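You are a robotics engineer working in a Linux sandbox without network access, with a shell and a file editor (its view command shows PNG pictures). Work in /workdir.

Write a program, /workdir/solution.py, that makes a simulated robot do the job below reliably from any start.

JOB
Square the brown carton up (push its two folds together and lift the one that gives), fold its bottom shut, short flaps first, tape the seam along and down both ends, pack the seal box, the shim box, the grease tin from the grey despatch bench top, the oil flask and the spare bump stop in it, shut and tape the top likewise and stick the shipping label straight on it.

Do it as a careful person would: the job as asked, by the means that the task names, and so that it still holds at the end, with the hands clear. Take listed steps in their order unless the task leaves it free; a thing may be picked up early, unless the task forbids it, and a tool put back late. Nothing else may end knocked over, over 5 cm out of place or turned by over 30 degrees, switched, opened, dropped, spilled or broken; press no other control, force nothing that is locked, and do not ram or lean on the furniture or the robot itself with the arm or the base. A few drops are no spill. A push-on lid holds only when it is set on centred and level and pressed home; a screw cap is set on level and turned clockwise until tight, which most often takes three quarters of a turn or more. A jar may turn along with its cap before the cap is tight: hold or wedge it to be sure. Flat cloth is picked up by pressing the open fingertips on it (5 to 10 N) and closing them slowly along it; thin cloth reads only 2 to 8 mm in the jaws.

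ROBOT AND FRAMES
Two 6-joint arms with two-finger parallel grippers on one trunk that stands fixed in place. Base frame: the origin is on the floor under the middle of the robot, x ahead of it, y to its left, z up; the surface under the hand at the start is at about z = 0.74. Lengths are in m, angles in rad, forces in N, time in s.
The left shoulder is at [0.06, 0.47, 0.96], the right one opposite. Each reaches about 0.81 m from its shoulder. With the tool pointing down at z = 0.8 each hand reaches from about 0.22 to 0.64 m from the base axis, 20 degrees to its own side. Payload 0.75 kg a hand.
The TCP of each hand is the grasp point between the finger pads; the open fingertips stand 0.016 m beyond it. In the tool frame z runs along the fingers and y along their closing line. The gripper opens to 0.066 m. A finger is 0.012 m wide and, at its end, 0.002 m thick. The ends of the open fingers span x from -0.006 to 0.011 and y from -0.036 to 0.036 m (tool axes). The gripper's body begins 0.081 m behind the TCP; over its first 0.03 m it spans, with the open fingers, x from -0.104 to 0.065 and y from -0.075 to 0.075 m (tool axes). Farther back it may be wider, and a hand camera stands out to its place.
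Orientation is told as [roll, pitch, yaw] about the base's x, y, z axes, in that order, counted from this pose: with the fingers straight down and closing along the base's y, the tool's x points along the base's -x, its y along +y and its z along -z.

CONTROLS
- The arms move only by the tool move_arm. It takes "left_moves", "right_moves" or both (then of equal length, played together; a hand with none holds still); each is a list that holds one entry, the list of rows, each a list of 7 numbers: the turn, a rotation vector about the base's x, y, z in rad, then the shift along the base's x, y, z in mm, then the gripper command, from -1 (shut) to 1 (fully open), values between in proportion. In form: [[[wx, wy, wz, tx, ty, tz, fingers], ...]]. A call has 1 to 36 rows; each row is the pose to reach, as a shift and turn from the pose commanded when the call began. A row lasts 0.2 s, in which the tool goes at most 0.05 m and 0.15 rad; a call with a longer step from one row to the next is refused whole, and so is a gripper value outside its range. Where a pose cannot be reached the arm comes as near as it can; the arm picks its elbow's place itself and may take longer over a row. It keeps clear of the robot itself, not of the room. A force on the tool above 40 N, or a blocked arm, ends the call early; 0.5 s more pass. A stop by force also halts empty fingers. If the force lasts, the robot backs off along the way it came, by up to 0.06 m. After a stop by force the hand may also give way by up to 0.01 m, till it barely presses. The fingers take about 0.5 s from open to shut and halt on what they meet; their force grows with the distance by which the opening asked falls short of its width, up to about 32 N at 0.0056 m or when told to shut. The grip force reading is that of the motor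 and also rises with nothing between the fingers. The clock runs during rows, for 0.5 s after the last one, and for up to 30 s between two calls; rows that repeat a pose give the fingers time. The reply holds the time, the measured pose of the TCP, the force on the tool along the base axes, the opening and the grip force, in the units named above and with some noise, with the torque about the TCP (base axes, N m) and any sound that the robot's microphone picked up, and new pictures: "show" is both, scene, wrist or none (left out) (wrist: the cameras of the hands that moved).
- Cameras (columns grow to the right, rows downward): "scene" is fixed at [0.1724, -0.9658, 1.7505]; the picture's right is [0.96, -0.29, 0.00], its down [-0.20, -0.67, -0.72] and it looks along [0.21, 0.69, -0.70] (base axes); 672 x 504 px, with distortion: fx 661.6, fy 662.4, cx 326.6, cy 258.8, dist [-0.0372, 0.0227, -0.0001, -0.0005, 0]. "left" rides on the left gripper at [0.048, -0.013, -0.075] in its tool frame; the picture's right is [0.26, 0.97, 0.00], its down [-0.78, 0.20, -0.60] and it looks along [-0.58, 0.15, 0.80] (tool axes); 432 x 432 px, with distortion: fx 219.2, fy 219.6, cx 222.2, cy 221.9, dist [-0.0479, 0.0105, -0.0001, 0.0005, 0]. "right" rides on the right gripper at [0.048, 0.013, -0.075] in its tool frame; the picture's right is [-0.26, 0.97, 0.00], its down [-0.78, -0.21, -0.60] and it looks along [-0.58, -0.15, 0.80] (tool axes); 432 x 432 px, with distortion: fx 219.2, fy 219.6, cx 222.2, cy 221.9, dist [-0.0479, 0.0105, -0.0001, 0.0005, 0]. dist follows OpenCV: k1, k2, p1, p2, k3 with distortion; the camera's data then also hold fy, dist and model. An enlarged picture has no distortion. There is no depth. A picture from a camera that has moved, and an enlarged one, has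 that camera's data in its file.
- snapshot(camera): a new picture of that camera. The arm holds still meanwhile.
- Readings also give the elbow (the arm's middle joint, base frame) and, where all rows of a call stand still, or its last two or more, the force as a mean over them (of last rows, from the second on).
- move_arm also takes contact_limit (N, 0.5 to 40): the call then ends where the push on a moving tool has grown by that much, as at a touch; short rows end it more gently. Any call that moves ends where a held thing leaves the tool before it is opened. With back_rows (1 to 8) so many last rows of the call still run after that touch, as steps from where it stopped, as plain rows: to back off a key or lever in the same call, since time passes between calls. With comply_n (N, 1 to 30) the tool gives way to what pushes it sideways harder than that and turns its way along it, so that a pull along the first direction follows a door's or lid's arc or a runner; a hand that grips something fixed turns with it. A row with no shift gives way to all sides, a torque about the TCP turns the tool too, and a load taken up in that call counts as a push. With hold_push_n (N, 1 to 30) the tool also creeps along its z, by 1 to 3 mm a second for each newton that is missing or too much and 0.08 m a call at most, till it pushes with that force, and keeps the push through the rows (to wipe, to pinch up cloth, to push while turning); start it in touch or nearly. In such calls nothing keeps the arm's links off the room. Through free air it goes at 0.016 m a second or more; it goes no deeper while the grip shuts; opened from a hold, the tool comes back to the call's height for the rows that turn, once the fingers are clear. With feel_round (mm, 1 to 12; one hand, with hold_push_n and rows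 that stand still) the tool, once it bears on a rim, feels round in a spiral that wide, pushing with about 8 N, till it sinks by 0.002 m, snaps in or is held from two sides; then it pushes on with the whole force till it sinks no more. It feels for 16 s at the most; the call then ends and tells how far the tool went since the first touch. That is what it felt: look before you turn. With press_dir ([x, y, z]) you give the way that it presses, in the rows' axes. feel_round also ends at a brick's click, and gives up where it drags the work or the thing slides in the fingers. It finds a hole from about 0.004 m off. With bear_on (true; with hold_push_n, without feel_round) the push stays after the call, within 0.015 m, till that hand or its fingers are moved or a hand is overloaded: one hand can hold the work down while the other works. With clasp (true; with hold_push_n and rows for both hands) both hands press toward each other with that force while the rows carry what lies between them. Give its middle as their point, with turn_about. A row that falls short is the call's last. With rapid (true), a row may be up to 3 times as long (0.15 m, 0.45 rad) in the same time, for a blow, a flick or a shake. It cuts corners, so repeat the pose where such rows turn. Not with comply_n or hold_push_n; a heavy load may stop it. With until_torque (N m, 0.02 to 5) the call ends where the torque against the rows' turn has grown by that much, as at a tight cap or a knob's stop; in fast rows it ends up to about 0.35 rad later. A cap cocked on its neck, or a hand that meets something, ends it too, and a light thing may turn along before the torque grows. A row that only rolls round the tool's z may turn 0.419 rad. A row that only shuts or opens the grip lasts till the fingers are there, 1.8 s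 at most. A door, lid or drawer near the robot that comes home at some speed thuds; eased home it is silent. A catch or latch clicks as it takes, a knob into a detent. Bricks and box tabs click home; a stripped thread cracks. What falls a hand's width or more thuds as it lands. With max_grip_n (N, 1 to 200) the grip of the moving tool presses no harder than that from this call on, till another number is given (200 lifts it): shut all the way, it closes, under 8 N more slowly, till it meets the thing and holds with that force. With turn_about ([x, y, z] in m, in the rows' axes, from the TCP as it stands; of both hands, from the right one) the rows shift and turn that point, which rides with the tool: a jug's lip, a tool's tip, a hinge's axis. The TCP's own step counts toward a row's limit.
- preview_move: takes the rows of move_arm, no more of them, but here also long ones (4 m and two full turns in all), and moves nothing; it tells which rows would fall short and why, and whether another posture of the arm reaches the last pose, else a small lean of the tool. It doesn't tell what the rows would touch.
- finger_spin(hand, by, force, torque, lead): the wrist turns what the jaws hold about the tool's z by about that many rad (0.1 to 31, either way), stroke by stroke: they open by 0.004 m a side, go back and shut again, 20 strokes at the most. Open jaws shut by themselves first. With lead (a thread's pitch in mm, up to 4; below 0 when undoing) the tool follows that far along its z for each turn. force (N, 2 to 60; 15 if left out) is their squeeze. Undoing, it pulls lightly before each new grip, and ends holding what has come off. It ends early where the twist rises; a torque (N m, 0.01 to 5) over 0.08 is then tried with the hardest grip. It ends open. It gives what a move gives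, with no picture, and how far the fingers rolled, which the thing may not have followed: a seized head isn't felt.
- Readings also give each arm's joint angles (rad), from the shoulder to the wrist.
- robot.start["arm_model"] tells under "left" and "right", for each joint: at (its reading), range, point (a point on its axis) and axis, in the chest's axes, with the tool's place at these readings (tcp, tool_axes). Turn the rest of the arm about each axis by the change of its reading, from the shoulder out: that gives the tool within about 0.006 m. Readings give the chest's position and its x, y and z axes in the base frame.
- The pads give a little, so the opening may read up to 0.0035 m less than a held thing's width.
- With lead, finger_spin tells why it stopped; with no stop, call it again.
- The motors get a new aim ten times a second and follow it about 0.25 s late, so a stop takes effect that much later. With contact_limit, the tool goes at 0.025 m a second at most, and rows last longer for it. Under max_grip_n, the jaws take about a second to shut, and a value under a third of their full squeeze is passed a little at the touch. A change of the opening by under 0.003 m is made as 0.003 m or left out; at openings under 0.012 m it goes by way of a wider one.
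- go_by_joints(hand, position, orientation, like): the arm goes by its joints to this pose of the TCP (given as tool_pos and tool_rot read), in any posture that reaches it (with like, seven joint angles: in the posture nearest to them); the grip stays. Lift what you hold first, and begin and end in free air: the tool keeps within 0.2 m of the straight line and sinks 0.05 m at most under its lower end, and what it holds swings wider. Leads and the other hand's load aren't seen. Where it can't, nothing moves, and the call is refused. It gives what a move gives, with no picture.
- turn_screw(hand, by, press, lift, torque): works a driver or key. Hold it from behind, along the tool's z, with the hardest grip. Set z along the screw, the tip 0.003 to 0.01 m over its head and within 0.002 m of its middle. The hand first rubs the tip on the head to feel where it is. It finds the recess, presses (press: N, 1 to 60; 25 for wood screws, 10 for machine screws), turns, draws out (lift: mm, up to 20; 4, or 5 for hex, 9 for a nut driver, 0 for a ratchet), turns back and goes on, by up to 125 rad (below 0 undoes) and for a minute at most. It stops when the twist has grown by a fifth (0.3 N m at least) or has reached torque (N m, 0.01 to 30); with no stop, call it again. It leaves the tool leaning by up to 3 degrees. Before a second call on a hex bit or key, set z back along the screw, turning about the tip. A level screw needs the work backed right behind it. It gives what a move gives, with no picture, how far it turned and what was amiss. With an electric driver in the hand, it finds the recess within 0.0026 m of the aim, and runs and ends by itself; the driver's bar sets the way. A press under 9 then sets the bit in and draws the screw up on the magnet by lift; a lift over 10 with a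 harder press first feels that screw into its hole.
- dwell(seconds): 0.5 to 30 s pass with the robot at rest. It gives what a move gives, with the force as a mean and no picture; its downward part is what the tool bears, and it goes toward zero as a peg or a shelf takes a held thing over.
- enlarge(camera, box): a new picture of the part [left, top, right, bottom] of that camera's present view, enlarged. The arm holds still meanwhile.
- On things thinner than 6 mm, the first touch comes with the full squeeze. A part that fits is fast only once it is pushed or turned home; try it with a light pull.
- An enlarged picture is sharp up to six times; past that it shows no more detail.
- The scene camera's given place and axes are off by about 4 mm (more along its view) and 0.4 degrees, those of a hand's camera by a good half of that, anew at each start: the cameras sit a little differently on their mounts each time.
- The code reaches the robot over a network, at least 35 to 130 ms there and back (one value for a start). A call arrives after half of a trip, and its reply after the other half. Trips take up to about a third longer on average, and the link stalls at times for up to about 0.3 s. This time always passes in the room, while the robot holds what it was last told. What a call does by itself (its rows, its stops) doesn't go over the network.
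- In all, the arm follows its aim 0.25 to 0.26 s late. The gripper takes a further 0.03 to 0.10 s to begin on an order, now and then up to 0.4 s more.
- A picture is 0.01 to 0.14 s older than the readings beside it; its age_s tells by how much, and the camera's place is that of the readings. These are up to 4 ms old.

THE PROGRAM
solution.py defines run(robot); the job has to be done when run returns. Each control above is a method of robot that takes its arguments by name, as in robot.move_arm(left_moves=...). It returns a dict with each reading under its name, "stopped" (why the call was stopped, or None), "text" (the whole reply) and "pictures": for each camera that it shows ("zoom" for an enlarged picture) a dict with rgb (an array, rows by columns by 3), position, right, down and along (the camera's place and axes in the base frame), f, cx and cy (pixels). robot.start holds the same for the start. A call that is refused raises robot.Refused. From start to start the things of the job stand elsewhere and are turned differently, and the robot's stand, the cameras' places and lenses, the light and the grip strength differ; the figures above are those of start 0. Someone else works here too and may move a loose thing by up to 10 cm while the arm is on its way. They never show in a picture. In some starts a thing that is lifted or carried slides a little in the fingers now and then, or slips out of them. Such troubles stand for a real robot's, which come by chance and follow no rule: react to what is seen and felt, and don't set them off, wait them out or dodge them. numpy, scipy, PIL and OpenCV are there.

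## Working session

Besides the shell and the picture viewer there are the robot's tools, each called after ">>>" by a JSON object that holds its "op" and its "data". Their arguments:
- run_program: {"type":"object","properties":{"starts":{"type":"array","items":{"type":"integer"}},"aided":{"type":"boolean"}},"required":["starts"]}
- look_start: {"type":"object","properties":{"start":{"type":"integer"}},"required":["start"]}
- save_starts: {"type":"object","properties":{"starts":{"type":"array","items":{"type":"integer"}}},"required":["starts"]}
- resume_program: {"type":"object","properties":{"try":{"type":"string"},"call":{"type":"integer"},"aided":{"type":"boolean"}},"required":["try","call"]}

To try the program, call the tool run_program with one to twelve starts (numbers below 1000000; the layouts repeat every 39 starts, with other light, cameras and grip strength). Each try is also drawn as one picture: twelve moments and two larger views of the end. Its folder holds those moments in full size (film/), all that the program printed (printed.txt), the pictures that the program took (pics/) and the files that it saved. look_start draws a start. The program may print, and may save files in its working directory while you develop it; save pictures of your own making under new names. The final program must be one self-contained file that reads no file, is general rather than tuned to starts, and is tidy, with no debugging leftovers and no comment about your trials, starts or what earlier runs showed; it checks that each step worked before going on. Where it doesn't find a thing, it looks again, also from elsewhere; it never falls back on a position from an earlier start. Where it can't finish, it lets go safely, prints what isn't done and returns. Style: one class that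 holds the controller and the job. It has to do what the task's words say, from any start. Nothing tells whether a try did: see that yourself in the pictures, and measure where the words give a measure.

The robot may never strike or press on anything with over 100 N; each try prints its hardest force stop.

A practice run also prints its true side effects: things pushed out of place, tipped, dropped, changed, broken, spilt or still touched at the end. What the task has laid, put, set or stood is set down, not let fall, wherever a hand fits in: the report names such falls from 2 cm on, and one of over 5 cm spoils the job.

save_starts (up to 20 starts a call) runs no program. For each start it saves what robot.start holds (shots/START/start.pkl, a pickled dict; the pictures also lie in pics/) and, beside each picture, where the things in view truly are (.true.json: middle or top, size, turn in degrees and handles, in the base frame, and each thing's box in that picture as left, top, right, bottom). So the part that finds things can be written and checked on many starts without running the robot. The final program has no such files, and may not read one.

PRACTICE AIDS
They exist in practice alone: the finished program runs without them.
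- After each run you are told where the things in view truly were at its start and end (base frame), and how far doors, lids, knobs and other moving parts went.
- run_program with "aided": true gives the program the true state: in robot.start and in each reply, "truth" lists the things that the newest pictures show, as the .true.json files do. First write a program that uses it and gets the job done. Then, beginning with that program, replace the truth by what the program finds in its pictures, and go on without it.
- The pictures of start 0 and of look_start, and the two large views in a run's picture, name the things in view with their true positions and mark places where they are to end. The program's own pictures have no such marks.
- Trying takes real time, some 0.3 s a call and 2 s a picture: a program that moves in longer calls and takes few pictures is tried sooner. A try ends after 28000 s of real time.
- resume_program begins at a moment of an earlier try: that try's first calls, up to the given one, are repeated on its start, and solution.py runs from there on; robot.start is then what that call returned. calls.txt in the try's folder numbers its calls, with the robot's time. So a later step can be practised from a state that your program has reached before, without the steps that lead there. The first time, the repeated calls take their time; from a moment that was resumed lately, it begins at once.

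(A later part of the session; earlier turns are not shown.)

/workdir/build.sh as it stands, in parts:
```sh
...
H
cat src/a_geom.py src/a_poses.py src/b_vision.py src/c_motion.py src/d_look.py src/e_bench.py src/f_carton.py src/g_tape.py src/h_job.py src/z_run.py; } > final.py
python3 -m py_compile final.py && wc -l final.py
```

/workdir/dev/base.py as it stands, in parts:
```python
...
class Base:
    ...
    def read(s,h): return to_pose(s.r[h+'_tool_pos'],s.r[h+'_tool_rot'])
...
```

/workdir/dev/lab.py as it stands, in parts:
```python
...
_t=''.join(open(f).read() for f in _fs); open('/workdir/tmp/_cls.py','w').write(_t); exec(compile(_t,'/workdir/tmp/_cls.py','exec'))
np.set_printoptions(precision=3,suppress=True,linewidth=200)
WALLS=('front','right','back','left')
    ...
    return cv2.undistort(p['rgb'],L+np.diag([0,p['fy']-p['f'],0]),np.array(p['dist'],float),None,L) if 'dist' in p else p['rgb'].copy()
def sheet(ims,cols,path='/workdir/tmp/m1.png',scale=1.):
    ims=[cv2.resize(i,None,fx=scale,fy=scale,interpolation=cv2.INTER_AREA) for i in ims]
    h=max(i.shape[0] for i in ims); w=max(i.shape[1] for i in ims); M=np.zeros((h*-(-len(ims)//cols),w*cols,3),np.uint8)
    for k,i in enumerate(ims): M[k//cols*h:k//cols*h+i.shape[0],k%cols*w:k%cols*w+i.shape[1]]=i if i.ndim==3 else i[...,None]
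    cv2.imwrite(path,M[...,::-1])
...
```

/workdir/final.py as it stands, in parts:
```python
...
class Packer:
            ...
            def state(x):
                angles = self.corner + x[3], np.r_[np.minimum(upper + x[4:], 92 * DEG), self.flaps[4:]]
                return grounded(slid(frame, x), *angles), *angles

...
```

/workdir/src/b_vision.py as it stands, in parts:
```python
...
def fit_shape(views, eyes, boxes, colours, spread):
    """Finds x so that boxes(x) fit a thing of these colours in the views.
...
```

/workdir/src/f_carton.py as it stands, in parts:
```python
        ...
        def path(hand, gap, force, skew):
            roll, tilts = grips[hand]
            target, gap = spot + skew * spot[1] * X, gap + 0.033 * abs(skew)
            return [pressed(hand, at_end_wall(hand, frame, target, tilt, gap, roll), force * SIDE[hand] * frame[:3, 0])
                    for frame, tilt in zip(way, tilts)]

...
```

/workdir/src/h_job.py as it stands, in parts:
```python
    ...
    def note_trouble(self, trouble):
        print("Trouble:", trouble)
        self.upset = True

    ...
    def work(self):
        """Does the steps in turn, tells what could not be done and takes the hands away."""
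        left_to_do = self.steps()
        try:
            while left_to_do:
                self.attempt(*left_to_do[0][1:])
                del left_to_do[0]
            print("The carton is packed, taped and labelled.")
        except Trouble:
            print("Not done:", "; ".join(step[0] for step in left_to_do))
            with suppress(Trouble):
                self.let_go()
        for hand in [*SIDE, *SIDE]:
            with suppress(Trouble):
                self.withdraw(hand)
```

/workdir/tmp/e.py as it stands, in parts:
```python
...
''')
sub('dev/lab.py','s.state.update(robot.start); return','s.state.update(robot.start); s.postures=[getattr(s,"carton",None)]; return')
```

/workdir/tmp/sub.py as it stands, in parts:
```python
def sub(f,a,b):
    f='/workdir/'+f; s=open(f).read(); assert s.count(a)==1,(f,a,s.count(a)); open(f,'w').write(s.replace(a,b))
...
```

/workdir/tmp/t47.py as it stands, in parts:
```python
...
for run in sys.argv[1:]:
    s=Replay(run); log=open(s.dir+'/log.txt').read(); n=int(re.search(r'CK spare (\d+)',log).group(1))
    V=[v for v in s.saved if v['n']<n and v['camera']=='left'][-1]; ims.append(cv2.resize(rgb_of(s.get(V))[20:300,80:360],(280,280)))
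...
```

```bash
cd /workdir && python3 tmp/wrap.py src/*.py && cat > tmp/e201.py <<'E'
import sys; sys.path.insert(0,'tmp')
from sub import *
H='src/h_job.py'
sub(H,'''        print("Trouble:", trouble)
''','''        print(f"At {self.state['time_s']:.0f} s: {trouble}.")
''')
sub(H,'''        except Trouble:
            print("Not done:", "; ".join(step[0] for step in left_to_do))
''','''        except Exception as failure:
            print(f"Giving up ({failure!r}). Not done:", "; ".join(step[0] for step in left_to_do))
''')
sub('dev/lab.py',"np.set_printoptions(","_fit=fit_shape; LAST=[0]\ndef fit_shape(*a):\n    r=_fit(*a); LAST[0]=r[1]; return r\nnp.set_printoptions(")
E
python3 tmp/e201.py && python3 - <<'E'
import re
for f,tail in (('src/a_geom.py','\n\n\n'),('src/a_poses.py','\n\n\n'),('src/b_vision.py','\n\n\n')):
    t=open('/workdir/'+f).read().strip('\n')+tail; open('/workdir/'+f,'w').write(t)
E
./build.sh && awk 'length > 120' final.py | wc -l && python3 - <<'E'
import re
t=open('/workdir/final.py').read()
print([m.start() for m in re.finditer(r'\n{4,}',t)], [t[m.start()-30:m.end()+20] for m in re.finditer(r'[^\n]\n{1,2}(def |class |# -----)',t)])
E
cp final.py solution.py
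```

```text
2218 final.py
0
[] []
```

>>> {"op": "run_program", "data": {"starts": [48,51,22,23,24,26]}}

```text
start 48: the program ran to its end; ended at 1244 s after 683 calls; force stops 0; side effects: none; picture: runs/111_start48/film.png
truly, at the start (base frame, m): brown carton middle [0.347, -0.178, 0.742], turned -63.0 degrees; seal box middle [0.31, 0.251, 0.756], turned 157.0 degrees; brown carton inside top [0.307, -0.199, 0.828], turned -63.0 degrees; shim box middle [0.421, 0.069, 0.751], turned 169.0 degrees; grease tin middle [0.317, 0.006, 0.753], turned 47.0 degrees; oil flask middle [0.269, 0.107, 0.755], turned -98.0 degrees; spare bump stop middle [0.555, -0.026, 0.76], turned 141.0 degrees; shipping label middle [0.514, 0.166, 0.815], turned -99.0 degrees; brown carton left wall middle [0.331, -0.147, 0.749], turned to 2.0 degrees (shut 90.0, open 0.0); brown carton left bottom flap middle [0.251, -0.188, 0.749], turned to 0.0 degrees (shut 90.0, open 0.0); brown carton front bottom flap middle [0.263, -0.221, 0.742], turned to 0.0 degrees (shut 90.0, open 0.0); brown carton left top flap middle [0.411, -0.106, 0.749], turned to 0.0 degrees (shut 90.0, open 0.0); brown carton back wall middle [0.424, -0.329, 0.752], turned to 178.0 degrees (shut 90.0, open 0.0); brown carton front top flap middle [0.43, -0.135, 0.742], turned to 0.0 degrees (shut 90.0, open 0.0); brown carton back bottom flap middle [0.341, -0.372, 0.752], turned to 0.0 degrees (shut 90.0, open 0.0); brown carton back top flap middle [0.508, -0.287, 0.752], turned to 0.0 degrees (shut 90.0, open 0.0)
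truly, at the end (base frame, m): brown carton middle [0.409, -0.018, 0.792], turned -34.0 degrees; shipping label middle [0.383, -0.057, 0.845], turned -124.0 degrees; red tape gun middle [0.385, -0.639, 0.769], turned 3.0 degrees; brown carton left top flap middle [0.299, -0.047, 0.838], turned to 92.0 degrees (shut 90.0, open 0.0); brown carton left wall middle [0.262, -0.024, 0.792], turned to 88.0 degrees (shut 90.0, open 0.0); brown carton front top flap middle [0.385, -0.054, 0.843], turned to 90.3 degrees (shut 90.0, open 0.0); label feeder middle [0.54, 0.162, 0.777], turned -99.0 degrees; brown carton back wall middle [0.317, -0.165, 0.792], turned to 92.0 degrees (shut 90.0, open 0.0); brown carton back top flap middle [0.341, -0.13, 0.843], turned to 90.2 degrees (shut 90.0, open 0.0); brown carton right top flap middle [0.428, -0.137, 0.839], turned to 90.0 degrees (shut 90.0, open 0.0)
truly, parts that move: brown carton left wall turns from 90 (shut) to 0 (open) degrees: 2 at the start, 2 to 135 on the way, 88 at the end; brown carton left bottom flap turns from 90 (shut) to 0 (open) degrees: 0 at the start, 0 to 145.5 on the way, 89.7 at the end; brown carton front bottom flap turns from 90 (shut) to 0 (open) degrees: 0 at the start, 0 to 90.3 on the way, 90.1 at the end; brown carton left top flap turns from 90 (shut) to 0 (open) degrees: 0 at the start, 0 to 151.4 on the way, 92 at the end; brown carton back wall turns from 90 (shut) to 0 (open) degrees: 178 at the start, 45 to 178 on the way, 92 at the end; brown carton front top flap turns from 90 (shut) to 0 (open) degrees: 0 at the start, -36.9 to 90.3 on the way, 90.3 at the end; brown carton back bottom flap turns from 90 (shut) to 0 (open) degrees: 0 at the start, 0 to 90.4 on the way, 90.1 at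 the end; brown carton back top flap turns from 90 (shut) to 0 (open) degrees: 0 at the start, -11.2 to 90.3 on the way, 90.2 at the end
The carton is packed, taped and labelled.

start 51: the program ran to its end; ended at 729 s after 405 calls; force stops 0; side effects: none; picture: runs/111_start51/film.png
truly, at the start (base frame, m): brown carton middle [0.393, -0.043, 0.742], turned -109.0 degrees; seal box middle [0.37, 0.384, 0.756], turned 96.0 degrees; brown carton inside top [0.351, -0.029, 0.828], turned -109.0 degrees; shim box middle [0.231, 0.133, 0.751], turned 71.0 degrees; grease tin middle [0.39, 0.162, 0.753], turned 116.0 degrees; oil flask middle [0.443, 0.287, 0.755], turned -93.0 degrees; spare bump stop middle [0.238, 0.268, 0.76], turned -1.0 degrees; shipping label middle [0.554, 0.245, 0.815], turned -72.0 degrees; label feeder middle [0.579, 0.253, 0.777], turned -72.0 degrees; brown carton left bottom flap middle [0.32, 0.019, 0.749], turned to 0.0 degrees (shut 90.0, open 0.0); brown carton front bottom flap middle [0.305, -0.013, 0.742], turned to 0.0 degrees (shut 90.0, open 0.0); brown carton left wall middle [0.405, -0.01, 0.749], turned to 2.0 degrees (shut 90.0, open 0.0); brown carton back bottom flap middle [0.249, -0.173, 0.752], turned to 0.0 degrees (shut 90.0, open 0.0); brown carton back wall middle [0.338, -0.204, 0.752], turned to 178.0 degrees (shut 90.0, open 0.0); brown carton left top flap middle [0.49, -0.039, 0.749], turned to 0.0 degrees (shut 90.0, open 0.0); brown carton front top flap middle [0.482, -0.074, 0.742], turned to 0.0 degrees (shut 90.0, open 0.0)
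truly, at the end (base frame, m): brown carton middle [0.42, -0.036, 0.792], turned -86.0 degrees; seal box middle [0.367, 0.384, 0.756], turned 97.0 degrees; shim box middle [0.283, 0.36, 0.751], turned 148.0 degrees; grease tin middle [0.442, 0.467, 0.753], turned 135.0 degrees; oil flask middle [0.443, 0.287, 0.755], turned -93.0 degrees; shipping label middle [0.554, 0.245, 0.815], turned -72.0 degrees; brown carton left top flap middle [0.326, 0.076, 0.882], turned to 1.5 degrees (shut 90.0, open 0.0); brown carton left wall middle [0.326, 0.077, 0.792], turned to 87.7 degrees (shut 90.0, open 0.0); brown carton back top flap middle [0.249, -0.053, 0.886], turned to 1.2 degrees (shut 90.0, open 0.0); red tape gun middle [0.451, -0.488, 0.769], turned 3.0 degrees; brown carton right top flap middle [0.342, -0.166, 0.882], turned to 0.1 degrees (shut 90.0, open 0.0); brown carton front top flap middle [0.421, -0.036, 0.886], turned to -0.9 degrees (shut 90.0, open 0.0); brown carton back wall middle [0.248, -0.054, 0.792], turned to 92.3 degrees (shut 90.0, open 0.0); brown carton right wall middle [0.342, -0.166, 0.792], turned to 87.7 degrees (shut 90.0, open 0.0); label feeder middle [0.579, 0.253, 0.777], turned -72.0 degrees; brown carton back bottom flap middle [0.291, -0.051, 0.742], turned to 90.3 degrees (shut 90.0, open 0.0)
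truly, parts that move: brown carton left bottom flap turns from 90 (shut) to 0 (open) degrees: 0 at the start, 0 to 145.7 on the way, 90 at the end; brown carton front bottom flap turns from 90 (shut) to 0 (open) degrees: 0 at the start, 0 to 90.3 on the way, 90.2 at the end; brown carton left wall turns from 90 (shut) to 0 (open) degrees: 2 at the start, 2 to 94.4 on the way, 87.7 at the end; brown carton back bottom flap turns from 90 (shut) to 0 (open) degrees: 0 at the start, 0 to 90.3 on the way, 90.3 at the end; brown carton back wall turns from 90 (shut) to 0 (open) degrees: 178 at the start, 45 to 178 on the way, 92.3 at the end; brown carton left top flap turns from 90 (shut) to 0 (open) degrees: 0 at the start, 0 to 1.5 on the way, 1.5 at the end; brown carton front top flap turns from 90 (shut) to 0 (open) degrees: 0 at the start, -1.9 to 1.1 on the way, -0.9 at the end; brown carton back top flap turns from 90 (shut) to 0 (open) degrees: 0 at the start, 0 to 1.7 on the way, 1.2 at the end
At 632 s: the seal box was not gripped properly.
At 660 s: the seal box was not gripped properly.
At 688 s: the seal box was not gripped properly.
At 716 s: the seal box was not gripped properly.
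Giving up (Trouble('the seal box was not gripped properly')). Not done: pack the seal box; pack the shim box; pack the grease tin; pack the oil flask; pack the spare bump stop; fold the top's short flaps; shut and tape the top; stick the label on

start 22: the program ran to its end; ended at 1722 s after 939 calls; force stops 0; side effects: none; picture: runs/111_start22/film.png
truly, at the start (base frame, m): brown carton middle [0.433, -0.148, 0.742], turned -77.0 degrees; seal box middle [0.294, 0.257, 0.756], turned 105.0 degrees; brown carton inside top [0.389, -0.158, 0.828], turned -77.0 degrees; shim box middle [0.262, 0.017, 0.751], turned 24.0 degrees; grease tin middle [0.274, 0.134, 0.753], turned 85.0 degrees; oil flask middle [0.434, 0.192, 0.755], turned 131.0 degrees; spare bump stop middle [0.354, 0.09, 0.76], turned -171.0 degrees; shipping label middle [0.565, 0.151, 0.815], turned -106.0 degrees; brown carton left bottom flap middle [0.337, -0.134, 0.749], turned to 0.0 degrees (shut 90.0, open 0.0); brown carton front bottom flap middle [0.341, -0.169, 0.742], turned to 0.0 degrees (shut 90.0, open 0.0); brown carton left wall middle [0.425, -0.114, 0.749], turned to 2.0 degrees (shut 90.0, open 0.0); brown carton back bottom flap middle [0.379, -0.335, 0.752], turned to 0.0 degrees (shut 90.0, open 0.0); brown carton left top flap middle [0.512, -0.094, 0.749], turned to 0.0 degrees (shut 90.0, open 0.0); brown carton front top flap middle [0.524, -0.127, 0.742], turned to 0.0 degrees (shut 90.0, open 0.0); brown carton back wall middle [0.471, -0.314, 0.752], turned to 178.0 degrees (shut 90.0, open 0.0); brown carton right bottom flap middle [0.391, -0.368, 0.745], turned to -0.0 degrees (shut 90.0, open 0.0)
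truly, at the end (base frame, m): brown carton middle [0.417, -0.028, 0.792], turned -36.0 degrees; shipping label middle [0.389, -0.071, 0.845], turned -126.0 degrees; red tape gun middle [0.414, -0.588, 0.769], turned 1.0 degrees; brown carton left top flap middle [0.306, -0.053, 0.839], turned to 90.0 degrees (shut 90.0, open 0.0); brown carton left wall middle [0.27, -0.029, 0.792], turned to 88.0 degrees (shut 90.0, open 0.0); brown carton front top flap middle [0.392, -0.063, 0.843], turned to 90.2 degrees (shut 90.0, open 0.0); brown carton back wall middle [0.321, -0.172, 0.792], turned to 92.0 degrees (shut 90.0, open 0.0); brown carton back top flap middle [0.346, -0.137, 0.843], turned to 90.2 degrees (shut 90.0, open 0.0); brown carton right top flap middle [0.432, -0.147, 0.839], turned to 90.0 degrees (shut 90.0, open 0.0); label feeder middle [0.59, 0.144, 0.777], turned -106.0 degrees
truly, parts that move: brown carton left bottom flap turns from 90 (shut) to 0 (open) degrees: 0 at the start, 0 to 147.3 on the way, 89.7 at the end; brown carton front bottom flap turns from 90 (shut) to 0 (open) degrees: 0 at the start, 0 to 90.3 on the way, 90 at the end; brown carton left wall turns from 90 (shut) to 0 (open) degrees: 2 at the start, 2 to 135 on the way, 88 at the end; brown carton back bottom flap turns from 90 (shut) to 0 (open) degrees: 0 at the start, 0 to 90.4 on the way, 90.1 at the end; brown carton left top flap turns from 90 (shut) to 0 (open) degrees: 0 at the start, 0 to 145.9 on the way, 90 at the end; brown carton front top flap turns from 90 (shut) to 0 (open) degrees: 0 at the start, -22.3 to 90.3 on the way, 90.2 at the end; brown carton back wall turns from 90 (shut) to 0 (open) degrees: 178 at the start, 45 to 178 on the way, 92 at the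 end; brown carton right bottom flap turns from 90 (shut) to 0 (open) degrees: -0 at the start, -0.1 to 154.9 on the way, 89.8 at the end
At 583 s: the roller did not get over the near edge.
At 771 s: the tape does not cover the seam and both ends.
At 936 s: the tape does not cover the seam and both ends.
The carton is packed, taped and labelled.

start 23: the program ran to its end; ended at 977 s after 588 calls; force stops 0; side effects: w kit grease was dropped, not set down; grease tin was let fall 11 cm into its place; picture: runs/111_start23/film.png
truly, at the start (base frame, m): brown carton middle [0.392, -0.134, 0.742], turned -65.0 degrees; seal box middle [0.46, 0.166, 0.756], turned -45.0 degrees; brown carton inside top [0.352, -0.153, 0.828], turned -65.0 degrees; shim box middle [0.255, 0.022, 0.751], turned -98.0 degrees; grease tin middle [0.327, 0.058, 0.753], turned -24.0 degrees; oil flask middle [0.358, 0.245, 0.755], turned 58.0 degrees; spare bump stop middle [0.486, 0.066, 0.76], turned -79.0 degrees; shipping label middle [0.626, 0.085, 0.815], turned -66.0 degrees; brown carton left bottom flap middle [0.296, -0.14, 0.749], turned to 0.0 degrees (shut 90.0, open 0.0); brown carton front bottom flap middle [0.307, -0.173, 0.742], turned to 0.0 degrees (shut 90.0, open 0.0); brown carton left wall middle [0.378, -0.102, 0.749], turned to 2.0 degrees (shut 90.0, open 0.0); brown carton left top flap middle [0.459, -0.065, 0.749], turned to 0.0 degrees (shut 90.0, open 0.0); brown carton front top flap middle [0.477, -0.095, 0.742], turned to 0.0 degrees (shut 90.0, open 0.0); brown carton back bottom flap middle [0.377, -0.328, 0.752], turned to 0.0 degrees (shut 90.0, open 0.0); brown carton back wall middle [0.463, -0.289, 0.752], turned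 to 178.0 degrees (shut 90.0, open 0.0); brown carton right bottom flap middle [0.395, -0.358, 0.745], turned to -0.0 degrees (shut 90.0, open 0.0)
truly, at the end (base frame, m): brown carton middle [0.441, -0.018, 0.792], turned -86.0 degrees; grease tin middle [0.504, 0.219, 0.765], turned 6.0 degrees; oil flask middle [0.452, 0.34, 0.755], turned 159.0 degrees; spare bump stop middle [0.463, 0.244, 0.76], turned -24.0 degrees; shipping label middle [0.626, 0.085, 0.815], turned -66.0 degrees; brown carton left top flap middle [0.346, 0.094, 0.882], turned to 0.0 degrees (shut 90.0, open 0.0); brown carton left wall middle [0.346, 0.094, 0.792], turned to 87.7 degrees (shut 90.0, open 0.0); brown carton back top flap middle [0.271, -0.036, 0.886], turned to 3.2 degrees (shut 90.0, open 0.0); brown carton front top flap middle [0.442, -0.018, 0.886], turned to -0.7 degrees (shut 90.0, open 0.0); red tape gun middle [0.464, -0.545, 0.769], turned -3.0 degrees; brown carton left bottom flap middle [0.351, 0.051, 0.746], turned to 90.0 degrees (shut 90.0, open 0.0); brown carton right top flap middle [0.364, -0.149, 0.882], turned to 0.1 degrees (shut 90.0, open 0.0); brown carton back wall middle [0.268, -0.037, 0.792], turned to 92.3 degrees (shut 90.0, open 0.0); brown carton right wall middle [0.363, -0.149, 0.792], turned to 87.7 degrees (shut 90.0, open 0.0)
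truly, parts that move: brown carton left bottom flap turns from 90 (shut) to 0 (open) degrees: 0 at the start, 0 to 146.3 on the way, 90 at the end; brown carton front bottom flap turns from 90 (shut) to 0 (open) degrees: 0 at the start, -0.1 to 90.3 on the way, 90.2 at the end; brown carton left wall turns from 90 (shut) to 0 (open) degrees: 2 at the start, 2 to 135 on the way, 87.7 at the end; brown carton left top flap turns from 90 (shut) to 0 (open) degrees: 0 at the start, 0 to 0.1 on the way, 0 at the end; brown carton front top flap turns from 90 (shut) to 0 (open) degrees: 0 at the start, -1.3 to 1.4 on the way, -0.7 at the end; brown carton back bottom flap turns from 90 (shut) to 0 (open) degrees: 0 at the start, 0 to 90.3 on the way, 90.2 at the end; brown carton back wall turns from 90 (shut) to 0 (open) degrees: 178 at the start, 45 to 178 on the way, 92.3 at the end; brown carton right bottom flap turns from 90 (shut) to 0 (open) degrees: -0 at the start, -0.1 to 155.6 on the way, 90 at the end
At 852 s: a move was stopped (stopped in row 9 (left hand): the held thing left the tool; the commanded pose is now the measured one).
At 890 s: the grease tin is not where it was seen.
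At 928 s: the grease tin is not where it was seen.
At 965 s: the grease tin is not where it was seen.
Giving up (Trouble('the grease tin is not where it was seen')). Not done: pack the grease tin; pack the oil flask; pack the spare bump stop; fold the top's short flaps; shut and tape the top; stick the label on

start 24: the program ran to its end; ended at 1277 s after 709 calls; force stops 0; side effects: none; picture: runs/111_start24/film.png
truly, at the start (base frame, m): brown carton middle [0.435, -0.145, 0.742], turned -73.0 degrees; seal box middle [0.429, 0.048, 0.756], turned -77.0 degrees; brown carton inside top [0.392, -0.157, 0.828], turned -73.0 degrees; shim box middle [0.392, 0.155, 0.751], turned -109.0 degrees; grease tin middle [0.345, 0.3, 0.753], turned 77.0 degrees; oil flask middle [0.533, 0.21, 0.755], turned -154.0 degrees; spare bump stop middle [0.649, 0.26, 0.76], turned 3.0 degrees; shipping label middle [0.69, 0.153, 0.815], turned -92.0 degrees; brown carton front bottom flap middle [0.345, -0.171, 0.742], turned to 0.0 degrees (shut 90.0, open 0.0); brown carton back wall middle [0.483, -0.307, 0.752], turned to 178.0 degrees (shut 90.0, open 0.0); brown carton left wall middle [0.425, -0.111, 0.749], turned to 2.0 degrees (shut 90.0, open 0.0); brown carton left bottom flap middle [0.338, -0.137, 0.749], turned to 0.0 degrees (shut 90.0, open 0.0); brown carton back bottom flap middle [0.393, -0.334, 0.752], turned to 0.0 degrees (shut 90.0, open 0.0); brown carton front top flap middle [0.525, -0.118, 0.742], turned to 0.0 degrees (shut 90.0, open 0.0); brown carton left top flap middle [0.511, -0.085, 0.749], turned to 0.0 degrees (shut 90.0, open 0.0); brown carton back top flap middle [0.573, -0.281, 0.752], turned to 0.0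 degrees (shut 90.0, open 0.0)
truly, at the end (base frame, m): brown carton middle [0.416, 0.005, 0.792], turned -35.0 degrees; shipping label middle [0.387, -0.032, 0.845], turned -125.0 degrees; brown carton left top flap middle [0.305, -0.021, 0.839], turned to 90.0 degrees (shut 90.0, open 0.0); brown carton left wall middle [0.269, 0.003, 0.792], turned to 88.2 degrees (shut 90.0, open 0.0); brown carton front top flap middle [0.391, -0.031, 0.843], turned to 90.2 degrees (shut 90.0, open 0.0); brown carton back top flap middle [0.345, -0.105, 0.843], turned to 90.2 degrees (shut 90.0, open 0.0); brown carton back wall middle [0.32, -0.14, 0.792], turned to 91.8 degrees (shut 90.0, open 0.0); brown carton front bottom flap middle [0.391, -0.031, 0.742], turned to 90.0 degrees (shut 90.0, open 0.0)
truly, parts that move: brown carton front bottom flap turns from 90 (shut) to 0 (open) degrees: 0 at the start, 0 to 90.3 on the way, 90 at the end; brown carton back wall turns from 90 (shut) to 0 (open) degrees: 178 at the start, 45 to 178 on the way, 91.8 at the end; brown carton left wall turns from 90 (shut) to 0 (open) degrees: 2 at the start, 2 to 135 on the way, 88.2 at the end; brown carton left bottom flap turns from 90 (shut) to 0 (open) degrees: 0 at the start, 0 to 147 on the way, 89.8 at the end; brown carton back bottom flap turns from 90 (shut) to 0 (open) degrees: 0 at the start, 0 to 90.4 on the way, 90 at the end; brown carton front top flap turns from 90 (shut) to 0 (open) degrees: 0 at the start, -21.5 to 90.3 on the way, 90.2 at the end; brown carton left top flap turns from 90 (shut) to 0 (open) degrees: 0 at the start, 0 to 145.8 on the way, 90 at the end; brown carton back top flap turns from 90 (shut) to 0 (open) degrees: 0 at the start, -18.3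 to 90.3 on the way, 90.2 at the end
The carton is packed, taped and labelled.

start 26: the program ran to its end; ended at 1290 s after 705 calls; force stops 0; side effects: none; picture: runs/111_start26/film.png
truly, at the start (base frame, m): brown carton middle [0.346, -0.19, 0.742], turned -77.0 degrees; seal box middle [0.401, 0.207, 0.756], turned -66.0 degrees; brown carton inside top [0.303, -0.2, 0.828], turned -77.0 degrees; shim box middle [0.307, 0.01, 0.751], turned -148.0 degrees; grease tin middle [0.435, 0.071, 0.753], turned -33.0 degrees; oil flask middle [0.323, 0.097, 0.755], turned -164.0 degrees; spare bump stop middle [0.504, -0.027, 0.76], turned 20.0 degrees; shipping label middle [0.593, 0.047, 0.815], turned -84.0 degrees; brown carton back top flap middle [0.475, -0.336, 0.752], turned to 0.0 degrees (shut 90.0, open 0.0); brown carton back wall middle [0.383, -0.356, 0.752], turned to 178.0 degrees (shut 90.0, open 0.0); brown carton right top flap middle [0.479, -0.371, 0.745], turned to -0.0 degrees (shut 90.0, open 0.0); brown carton right wall middle [0.391, -0.391, 0.745], turned to 2.0 degrees (shut 90.0, open 0.0); leaflet middle [0.656, -0.244, 0.873], turned -89.0 degrees; brown carton front top flap middle [0.438, -0.17, 0.742], turned to 0.0 degrees (shut 90.0, open 0.0); brown carton left top flap middle [0.426, -0.136, 0.749], turned to 0.0 degrees (shut 90.0, open 0.0); brown carton back bottom flap middle [0.292, -0.377, 0.752], turned to 0.0 degrees (shut 90.0, open 0.0)
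truly, at the end (base frame, m): brown carton middle [0.401, -0.077, 0.792], turned -27.0 degrees; shipping label middle [0.378, -0.123, 0.845], turned -117.0 degrees; red tape gun middle [0.407, -0.605, 0.769], turned -4.0 degrees; brown carton back top flap middle [0.346, -0.196, 0.843], turned to 90.2 degrees (shut 90.0, open 0.0); brown carton back wall middle [0.327, -0.234, 0.792], turned to 91.9 degrees (shut 90.0, open 0.0); brown carton right top flap middle [0.433, -0.193, 0.839], turned to 90.0 degrees (shut 90.0, open 0.0); brown carton left top flap middle [0.294, -0.119, 0.839], turned to 90.0 degrees (shut 90.0, open 0.0); brown carton left wall middle [0.255, -0.1, 0.792], turned to 88.1 degrees (shut 90.0, open 0.0); brown carton front top flap middle [0.381, -0.116, 0.843], turned to 90.3 degrees (shut 90.0, open 0.0); brown carton right wall middle [0.472, -0.211, 0.792], turned to 88.1 degrees (shut 90.0, open 0.0)
truly, parts that move: brown carton back top flap turns from 90 (shut) to 0 (open) degrees: 0 at the start, -18.3 to 90.3 on the way, 90.2 at the end; brown carton back wall turns from 90 (shut) to 0 (open) degrees: 178 at the start, 45 to 178 on the way, 91.9 at the end; brown carton right top flap turns from 90 (shut) to 0 (open) degrees: -0 at the start, -0 to 143.6 on the way, 90 at the end; brown carton right wall turns from 90 (shut) to 0 (open) degrees: 2 at the start, 2 to 135 on the way, 88.1 at the end; brown carton front top flap turns from 90 (shut) to 0 (open) degrees: 0 at the start, -24.3 to 90.3 on the way, 90.3 at the end; brown carton left top flap turns from 90 (shut) to 0 (open) degrees: 0 at the start, 0 to 145.6 on the way, 90 at the end; brown carton back bottom flap turns from 90 (shut) to 0 (open) degrees: 0 at the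 start, 0 to 90.3 on the way, 90.1 at the end; brown carton left wall turns from 90 (shut) to 0 (open) degrees: 2 at the start, 2 to 135 on the way, 88.1 at the end
The carton is packed, taped and labelled.
```

```bash
cd /workdir && ls runs/111_start23 runs/111_start23/film | head -40; tail -75 runs/111_start23/calls.txt | head -40 | cut -c1-200; ls runs/111_start23/pics | grep png | tail -32 | tr '\n' ' '; cat tmp/t23.py
```

```text
runs/111_start23:
calls.txt
film
film.png
pics
printed.txt
solution.py

runs/111_start23/film:
00_0s.png
01_46s.png
02_91s.png
03_156s.png
04_244s.png
05_355s.png
06_493s.png
07_578s.png
08_669s.png
09_738s.png
10_829s.png
11_977s.png
514 899.1 s dwell
515 899.2 s snapshot
516 899.4 s snapshot
517 902.5 s move_arm
518 903.7 s dwell
519 903.8 s snapshot
520 906.0 s move_arm
521 907.1 s dwell
522 907.2 s snapshot
523 908.5 s move_arm
524 909.7 s dwell
525 909.8 s snapshot
526 911.2 s move_arm
527 912.3 s dwell
528 912.4 s snapshot
529 913.8 s move_arm
530 914.9 s dwell
531 915.0 s snapshot
532 916.3 s move_arm
533 917.4 s move_arm
534 918.4 s move_arm
535 919.5 s dwell
536 919.7 s snapshot
537 921.0 s move_arm
538 922.2 s dwell
539 922.4 s snapshot
540 923.7 s move_arm
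541 924.8 s dwell
542 925.0 s snapshot
543 926.2 s move_arm
544 927.3 s move_arm
545 928.4 s dwell
546 928.5 s snapshot
547 930.8 s move_arm
548 933.1 s move_arm
549 935.4 s move_arm
550 936.5 s dwell
551 936.6 s snapshot
552 937.8 s dwell
553 937.9 s snapshot
533_left.png 536_left.png 539_left.png 542_left.png 545_left.png 548_left.png 551_left.png 554_left.png 559_left.png 561_right.png 562_scene.png 565_left.png 568_left.png 571_left.png 574_left.png 577_left.png 582_left.png 585_left.png 588_left.png 592_left.png 597_left.png 599_right.png 600_scene.png 603_left.png 606_left.png 610_left.png 613_left.png 616_left.png 619_left.png 622_left.png 625_left.png 628_left.png import sys; sys.path.insert(0,'/workdir/dev')
from j import *
s=Replay(sys.argv[1])
V=[v for v in s.saved if v['tag'] in sys.argv[2].split(',')][int(sys.argv[3]) if len(sys.argv)>3 else 0:]
sheet([cv2.resize(rgb_of(s.get(v)),(400,400)) for v in V],4)
```

View /workdir/runs/111_start23/film.png

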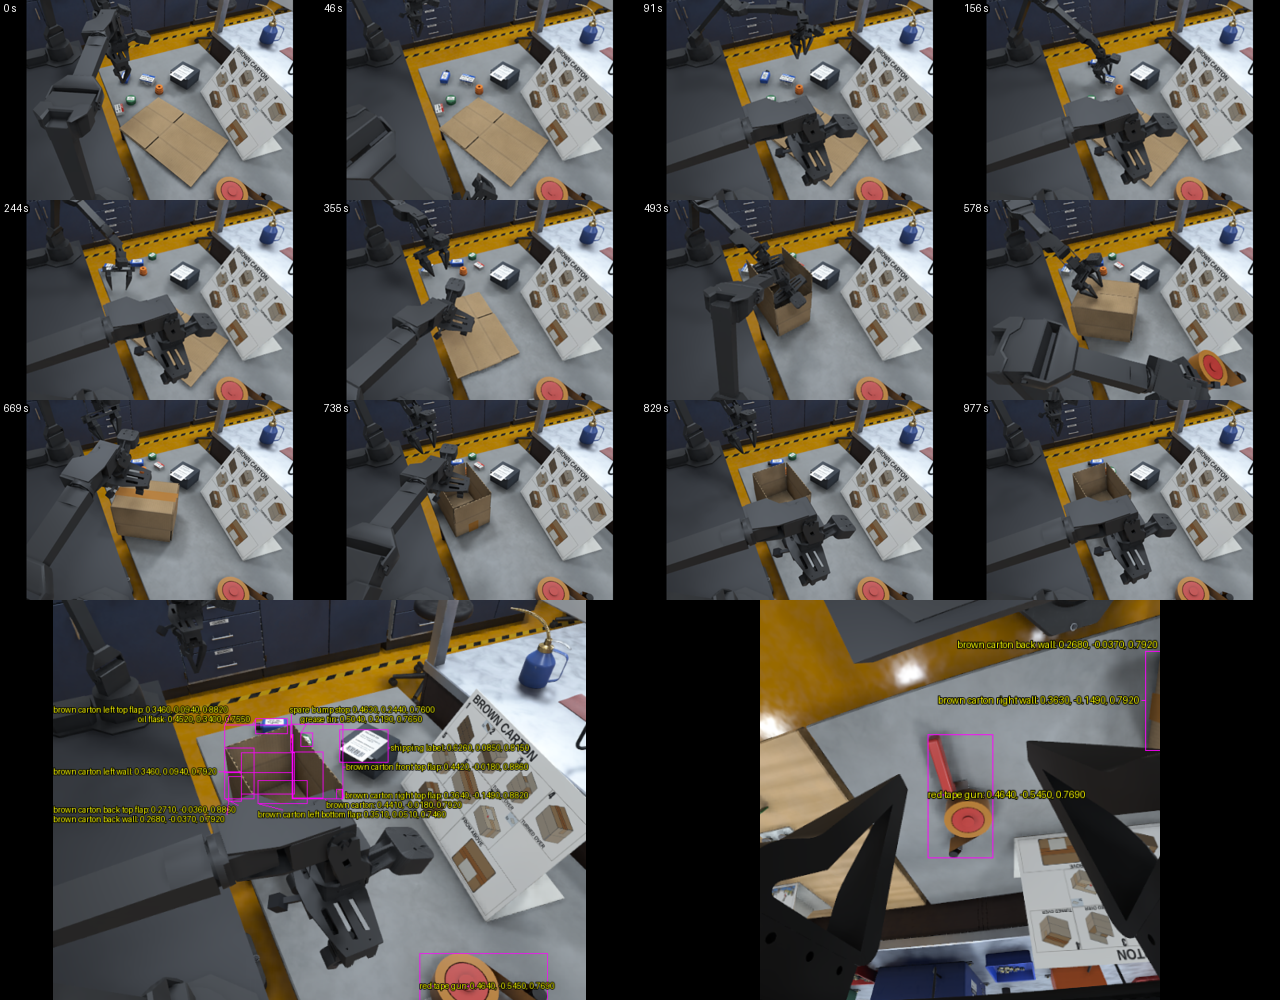

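```bash
cd /workdir && awk '$2>826 && $2<872' runs/111_start23/calls.txt | tr '\n' ';'; echo; cat > tmp/pm.py <<'E'
"""montage of a run's pictures: pm.py RUN first last [size] [cols]"""
import sys,glob,os,cv2,numpy as np
run,a,b=sys.argv[1],int(sys.argv[2]),int(sys.argv[3]); S=int(sys.argv[4]) if len(sys.argv)>4 else 330; C=int(sys.argv[5]) if len(sys.argv)>5 else 4
F=sorted((int(os.path.basename(f).split('_')[0]),f) for f in glob.glob(f'/workdir/runs/{run}/pics/*.png'))
I=[]
for n,f in F:
    if a<=n<=b:
        im=cv2.resize(cv2.imread(f),(S,S),interpolation=cv2.INTER_AREA); cv2.putText(im,os.path.basename(f)[:-4],(4,16),0,.55,(0,255,255),2); I.append(im)
I+= [np.zeros_like(I[0])]*(-len(I)%C)
cv2.imwrite('/workdir/tmp/m1.png',np.vstack([np.hstack(I[k:k+C]) for k in range(0,len(I),C)])); print(len(I))
E
ls runs/111_start23/pics | grep png | awk -F_ '$1>470 && $1<530' | tr '\n' ' '; python3 tmp/pm.py 111_start23 486 515
```

```text
454 827.7 s move_arm;455 828.8 s dwell;456 829.0 s snapshot;457 829.1 s snapshot;458 832.8 s move_arm;459 833.9 s dwell;460 834.0 s snapshot;461 836.9 s move_arm;462 838.0 s dwell;463 838.2 s snapshot;464 839.5 s move_arm;465 840.6 s dwell;466 840.7 s snapshot;467 842.4 s move_arm;468 845.8 s move_arm;469 846.9 s dwell;470 847.1 s snapshot;471 848.7 s move_arm;472 852.3 s move_arm;473 853.8 s move_arm;474 856.0 s move_arm;475 858.3 s move_arm;476 861.0 s move_arm;477 862.1 s dwell;478 862.2 s snapshot;479 863.4 s dwell;480 863.5 s snapshot;481 863.6 s snapshot;482 867.0 s move_arm;483 868.2 s dwell;484 868.3 s snapshot;485 870.6 s move_arm;486 871.8 s dwell;487 871.9 s snapshot;
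475_left.png 476_scene.png 479_left.png 482_left.png 485_left.png 489_left.png 502_left.png 503_scene.png 506_left.png 509_left.png 512_left.png 516_left.png 524_left.png 526_right.png 527_scene.png 8
```

View /workdir/tmp/m1.png

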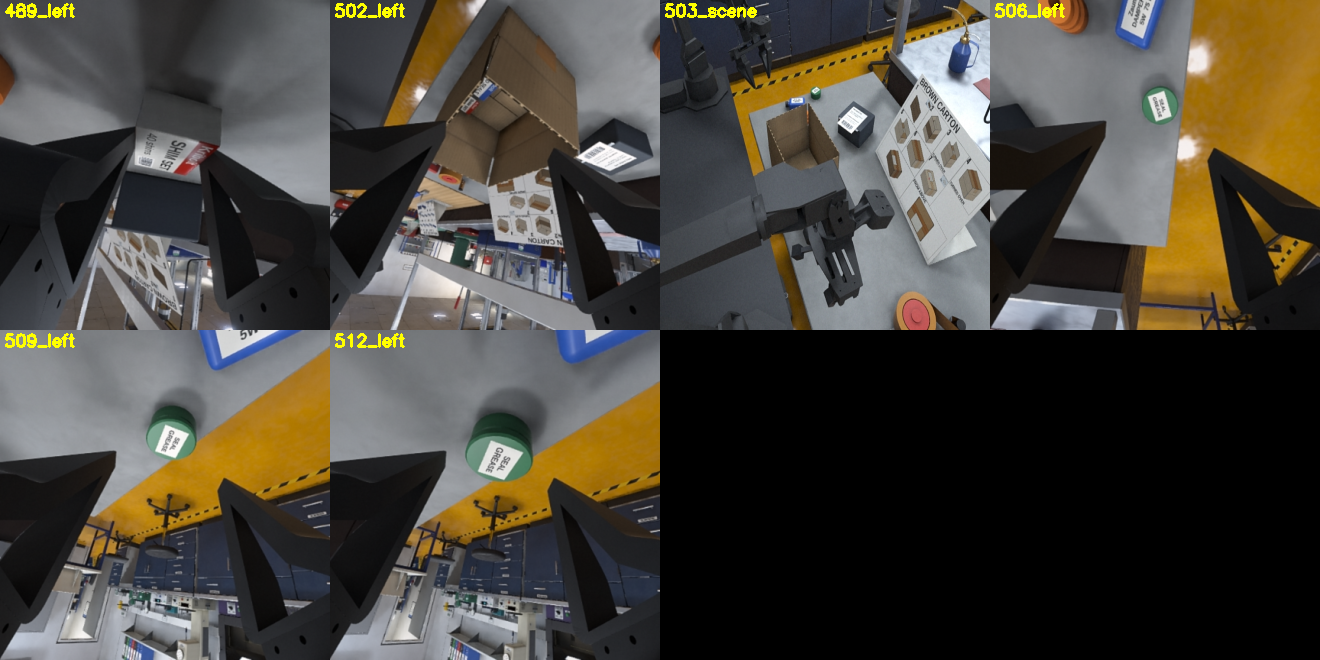

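```bash
cd /workdir && python3 tmp/pm.py 111_start23 516 548 330 4
```

```text
12
```

View /workdir/tmp/m1.png

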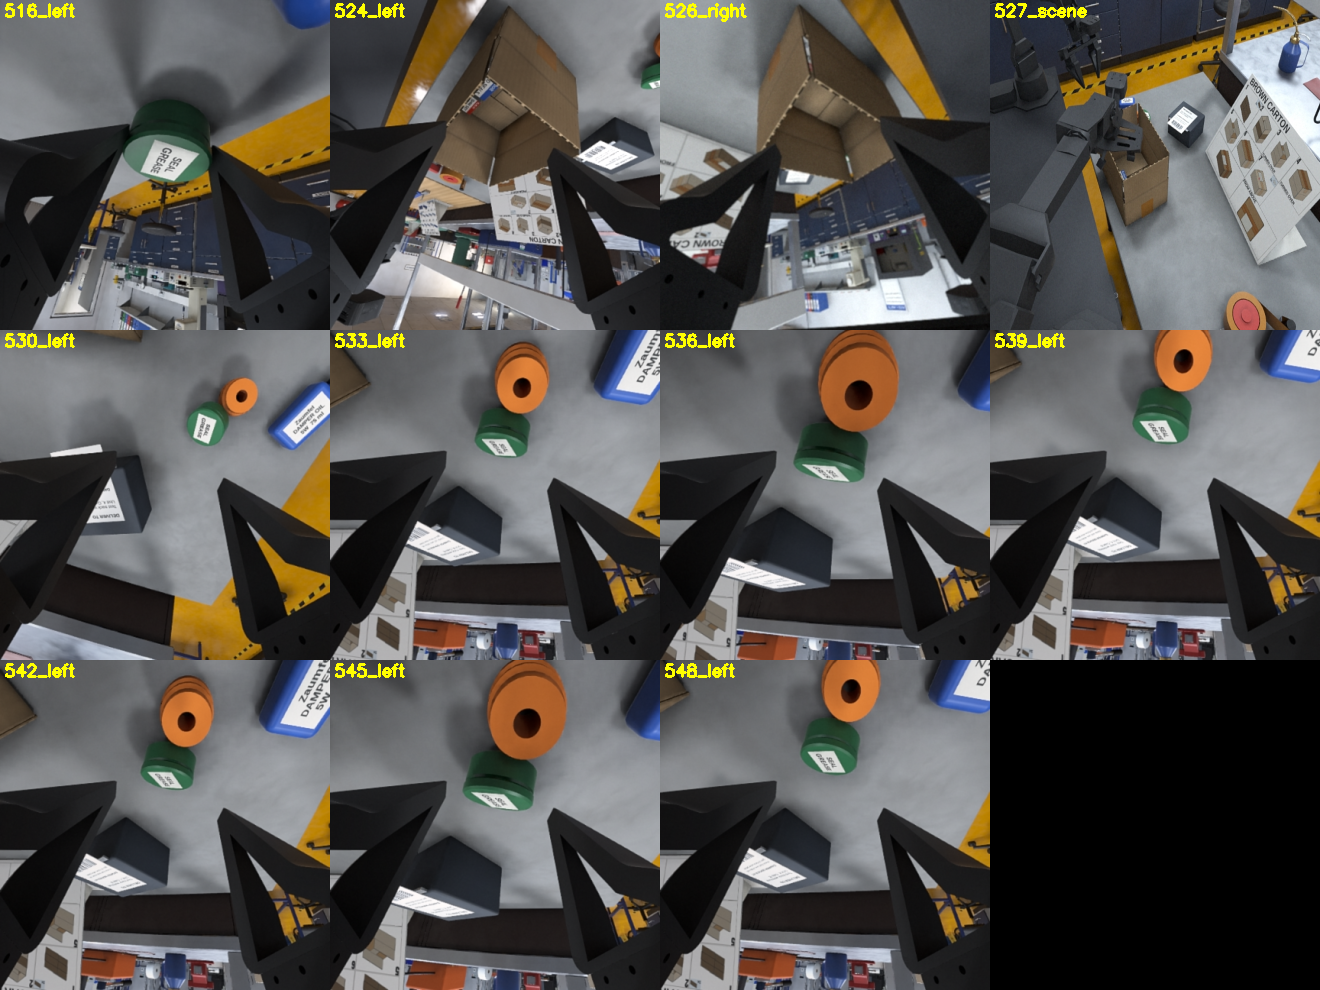

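```bash
cd /workdir && grep -A1 -H "left the tool\|slipped" runs/*/log.txt | grep -v '^--' | sed 's/runs\///; s/\/log.txt//; s/ e\[[^]]*\]//g; s/ R \[.*//' | cut -c1-200 | tail -70
```

```text
058_start3:[70 118] text ['stopped in row 5 (left hand): the held thing left the tool; the commanded pose is now the measured one']
058_start3:[70 118] RECOVER a move was stopped (stopped in row 5 (left hand): the held thing left the tool; the commanded pose is now the measured one) ['clear_bench', 'park', 'take_item', 'move', 'pl
058_start3-[70 118] L [0.46  0.156 0.844] F[-3  3 -1] o0.0143
074_start0:[390 689] text heard: thud stopped in row 9 (left hand): the held thing left the tool; the commanded pose is now the measured one
074_start0:[390 689] TROUBLE a move was stopped (stopped in row 9 (left hand): the held thing left the tool; the commanded pose is now the measured one) ['recover', 'set_down', 'travel', 'swing', 'pla
074_start0-[390 689] L [0.481 0.242 1.037] F[-3  3 -2] o0.0226
105_start1:[80 126] text stopped in row 5 (left hand): the held thing left the tool; the commanded pose is now the measured one
105_start1:[80 126] RECOVER a move was stopped (stopped in row 5 (left hand): the held thing left the tool; the commanded pose is now the measured one) ['park', 'set_down', 'travel', 'swing', 'play']
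105_start1-[80 126] L [0.366 0.303 0.839] F[ 2 -2 -1] o0.0339
105_start14:[674 1180] text heard: thud stopped in row 5 (right hand): the held thing left the tool; the commanded pose is now the measured one
105_start14:[674 1180] RECOVER a move was stopped (stopped in row 5 (right hand): the held thing left the tool; the commanded pose is now the measured one) ['seal', 'return_gun', 'travel', 'move', 'pl
105_start14-[674 1180] L [0.407 0.02  0.951] F[-4  3 -2] o0.0660
105_start3:[394 663] text stopped in row 4 (right hand): the held thing left the tool; the commanded pose is now the measured one
105_start3:[394 663] RECOVER a move was stopped (stopped in row 4 (right hand): the held thing left the tool; the commanded pose is now the measured one) ['seal', 'return_gun', 'travel', 'move', 'play
105_start3-[394 663] L [0.423 0.044 1.036] F[-8  6 -4] o0.0658
105_start9:[518 901] text stopped in row 5 (left hand): the held thing left the tool; the commanded pose is now the measured one
105_start9:[518 901] RECOVER a move was stopped (stopped in row 5 (left hand): the held thing left the tool; the commanded pose is now the measured one) ['attempt', 'pack', 'take_item', 'move', 'play'
105_start9-[518 901] L [0.436 0.299 0.843] F[0 0 0] o0.0317
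105_start9:[569 976] text stopped in row 5 (left hand): the held thing left the tool; the commanded pose is now the measured one
105_start9:[569 976] RECOVER a move was stopped (stopped in row 5 (left hand): the held thing left the tool; the commanded pose is now the measured one) ['attempt', 'pack', 'take_item', 'move', 'play'
105_start9-[569 976] L [0.245 0.266 0.835] F[-2  1  0] o0.0251
107_start15:[81 141] RECOVER row 5 (left hand): the held thing left the tool ['attempt', 'park', 'take_item', 'move', 'play']
107_start15-[81 141] L [0.348 0.288 0.837] F[ 3 -1  0] o0.0088
108_start10:[83 146] RECOVER row 5 (left hand): the held thing left the tool ['attempt', 'park', 'take_item', 'move', 'play']
108_start10-[83 146] L [0.336 0.211 0.842] F[ 1 -1  0] o0.0202
108_start4:[123 186] RECOVER row 5 (left hand): the held thing left the tool ['attempt', 'park', 'take_item', 'move', 'play']
108_start4-[123 186] L [ 0.264 -0.07   0.835] F[-4  4 -1] o0.0152
108_start5:[511 879] RECOVER row 4 (left hand): the held thing left the tool ['attempt', 'pack', 'travel', 'swing', 'play']
108_start5-[511 879] L [0.54  0.12  0.935] F[-2  0  1] o0.0123
109_start15:[577 1029] RECOVER row 4 (right hand): the held thing left the tool ['attempt', 'seal', 'take_gun', 'move', 'play']
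109_start15-[577 1029] L [ 0.338 -0.085  0.861] F[-1  1  4] o0.0658
109_start4:[639 1092] RECOVER row 7 (right hand): the held thing left the tool ['attempt', 'seal', 'take_gun', 'move', 'play']
109_start4-[639 1092] L [ 0.313 -0.101  0.86 ] F[-2  5  2] o0.0658
```

```bash
cd /workdir && ls runs/111_start51/pics | grep png | tail -32 | tr '\n' ' '; python3 tmp/pm.py 111_start51 395 440 330 4
```

```text
326_scene.png 335_left.png 337_right.png 338_scene.png 353_left.png 355_right.png 356_scene.png 360_left.png 363_left.png 366_left.png 370_left.png 376_left.png 378_right.png 379_scene.png 382_left.png 385_left.png 388_left.png 392_left.png 398_left.png 400_right.png 401_scene.png 404_left.png 407_left.png 410_left.png 414_left.png 420_left.png 422_right.png 423_scene.png 426_left.png 429_left.png 432_left.png 436_left.png 16
```

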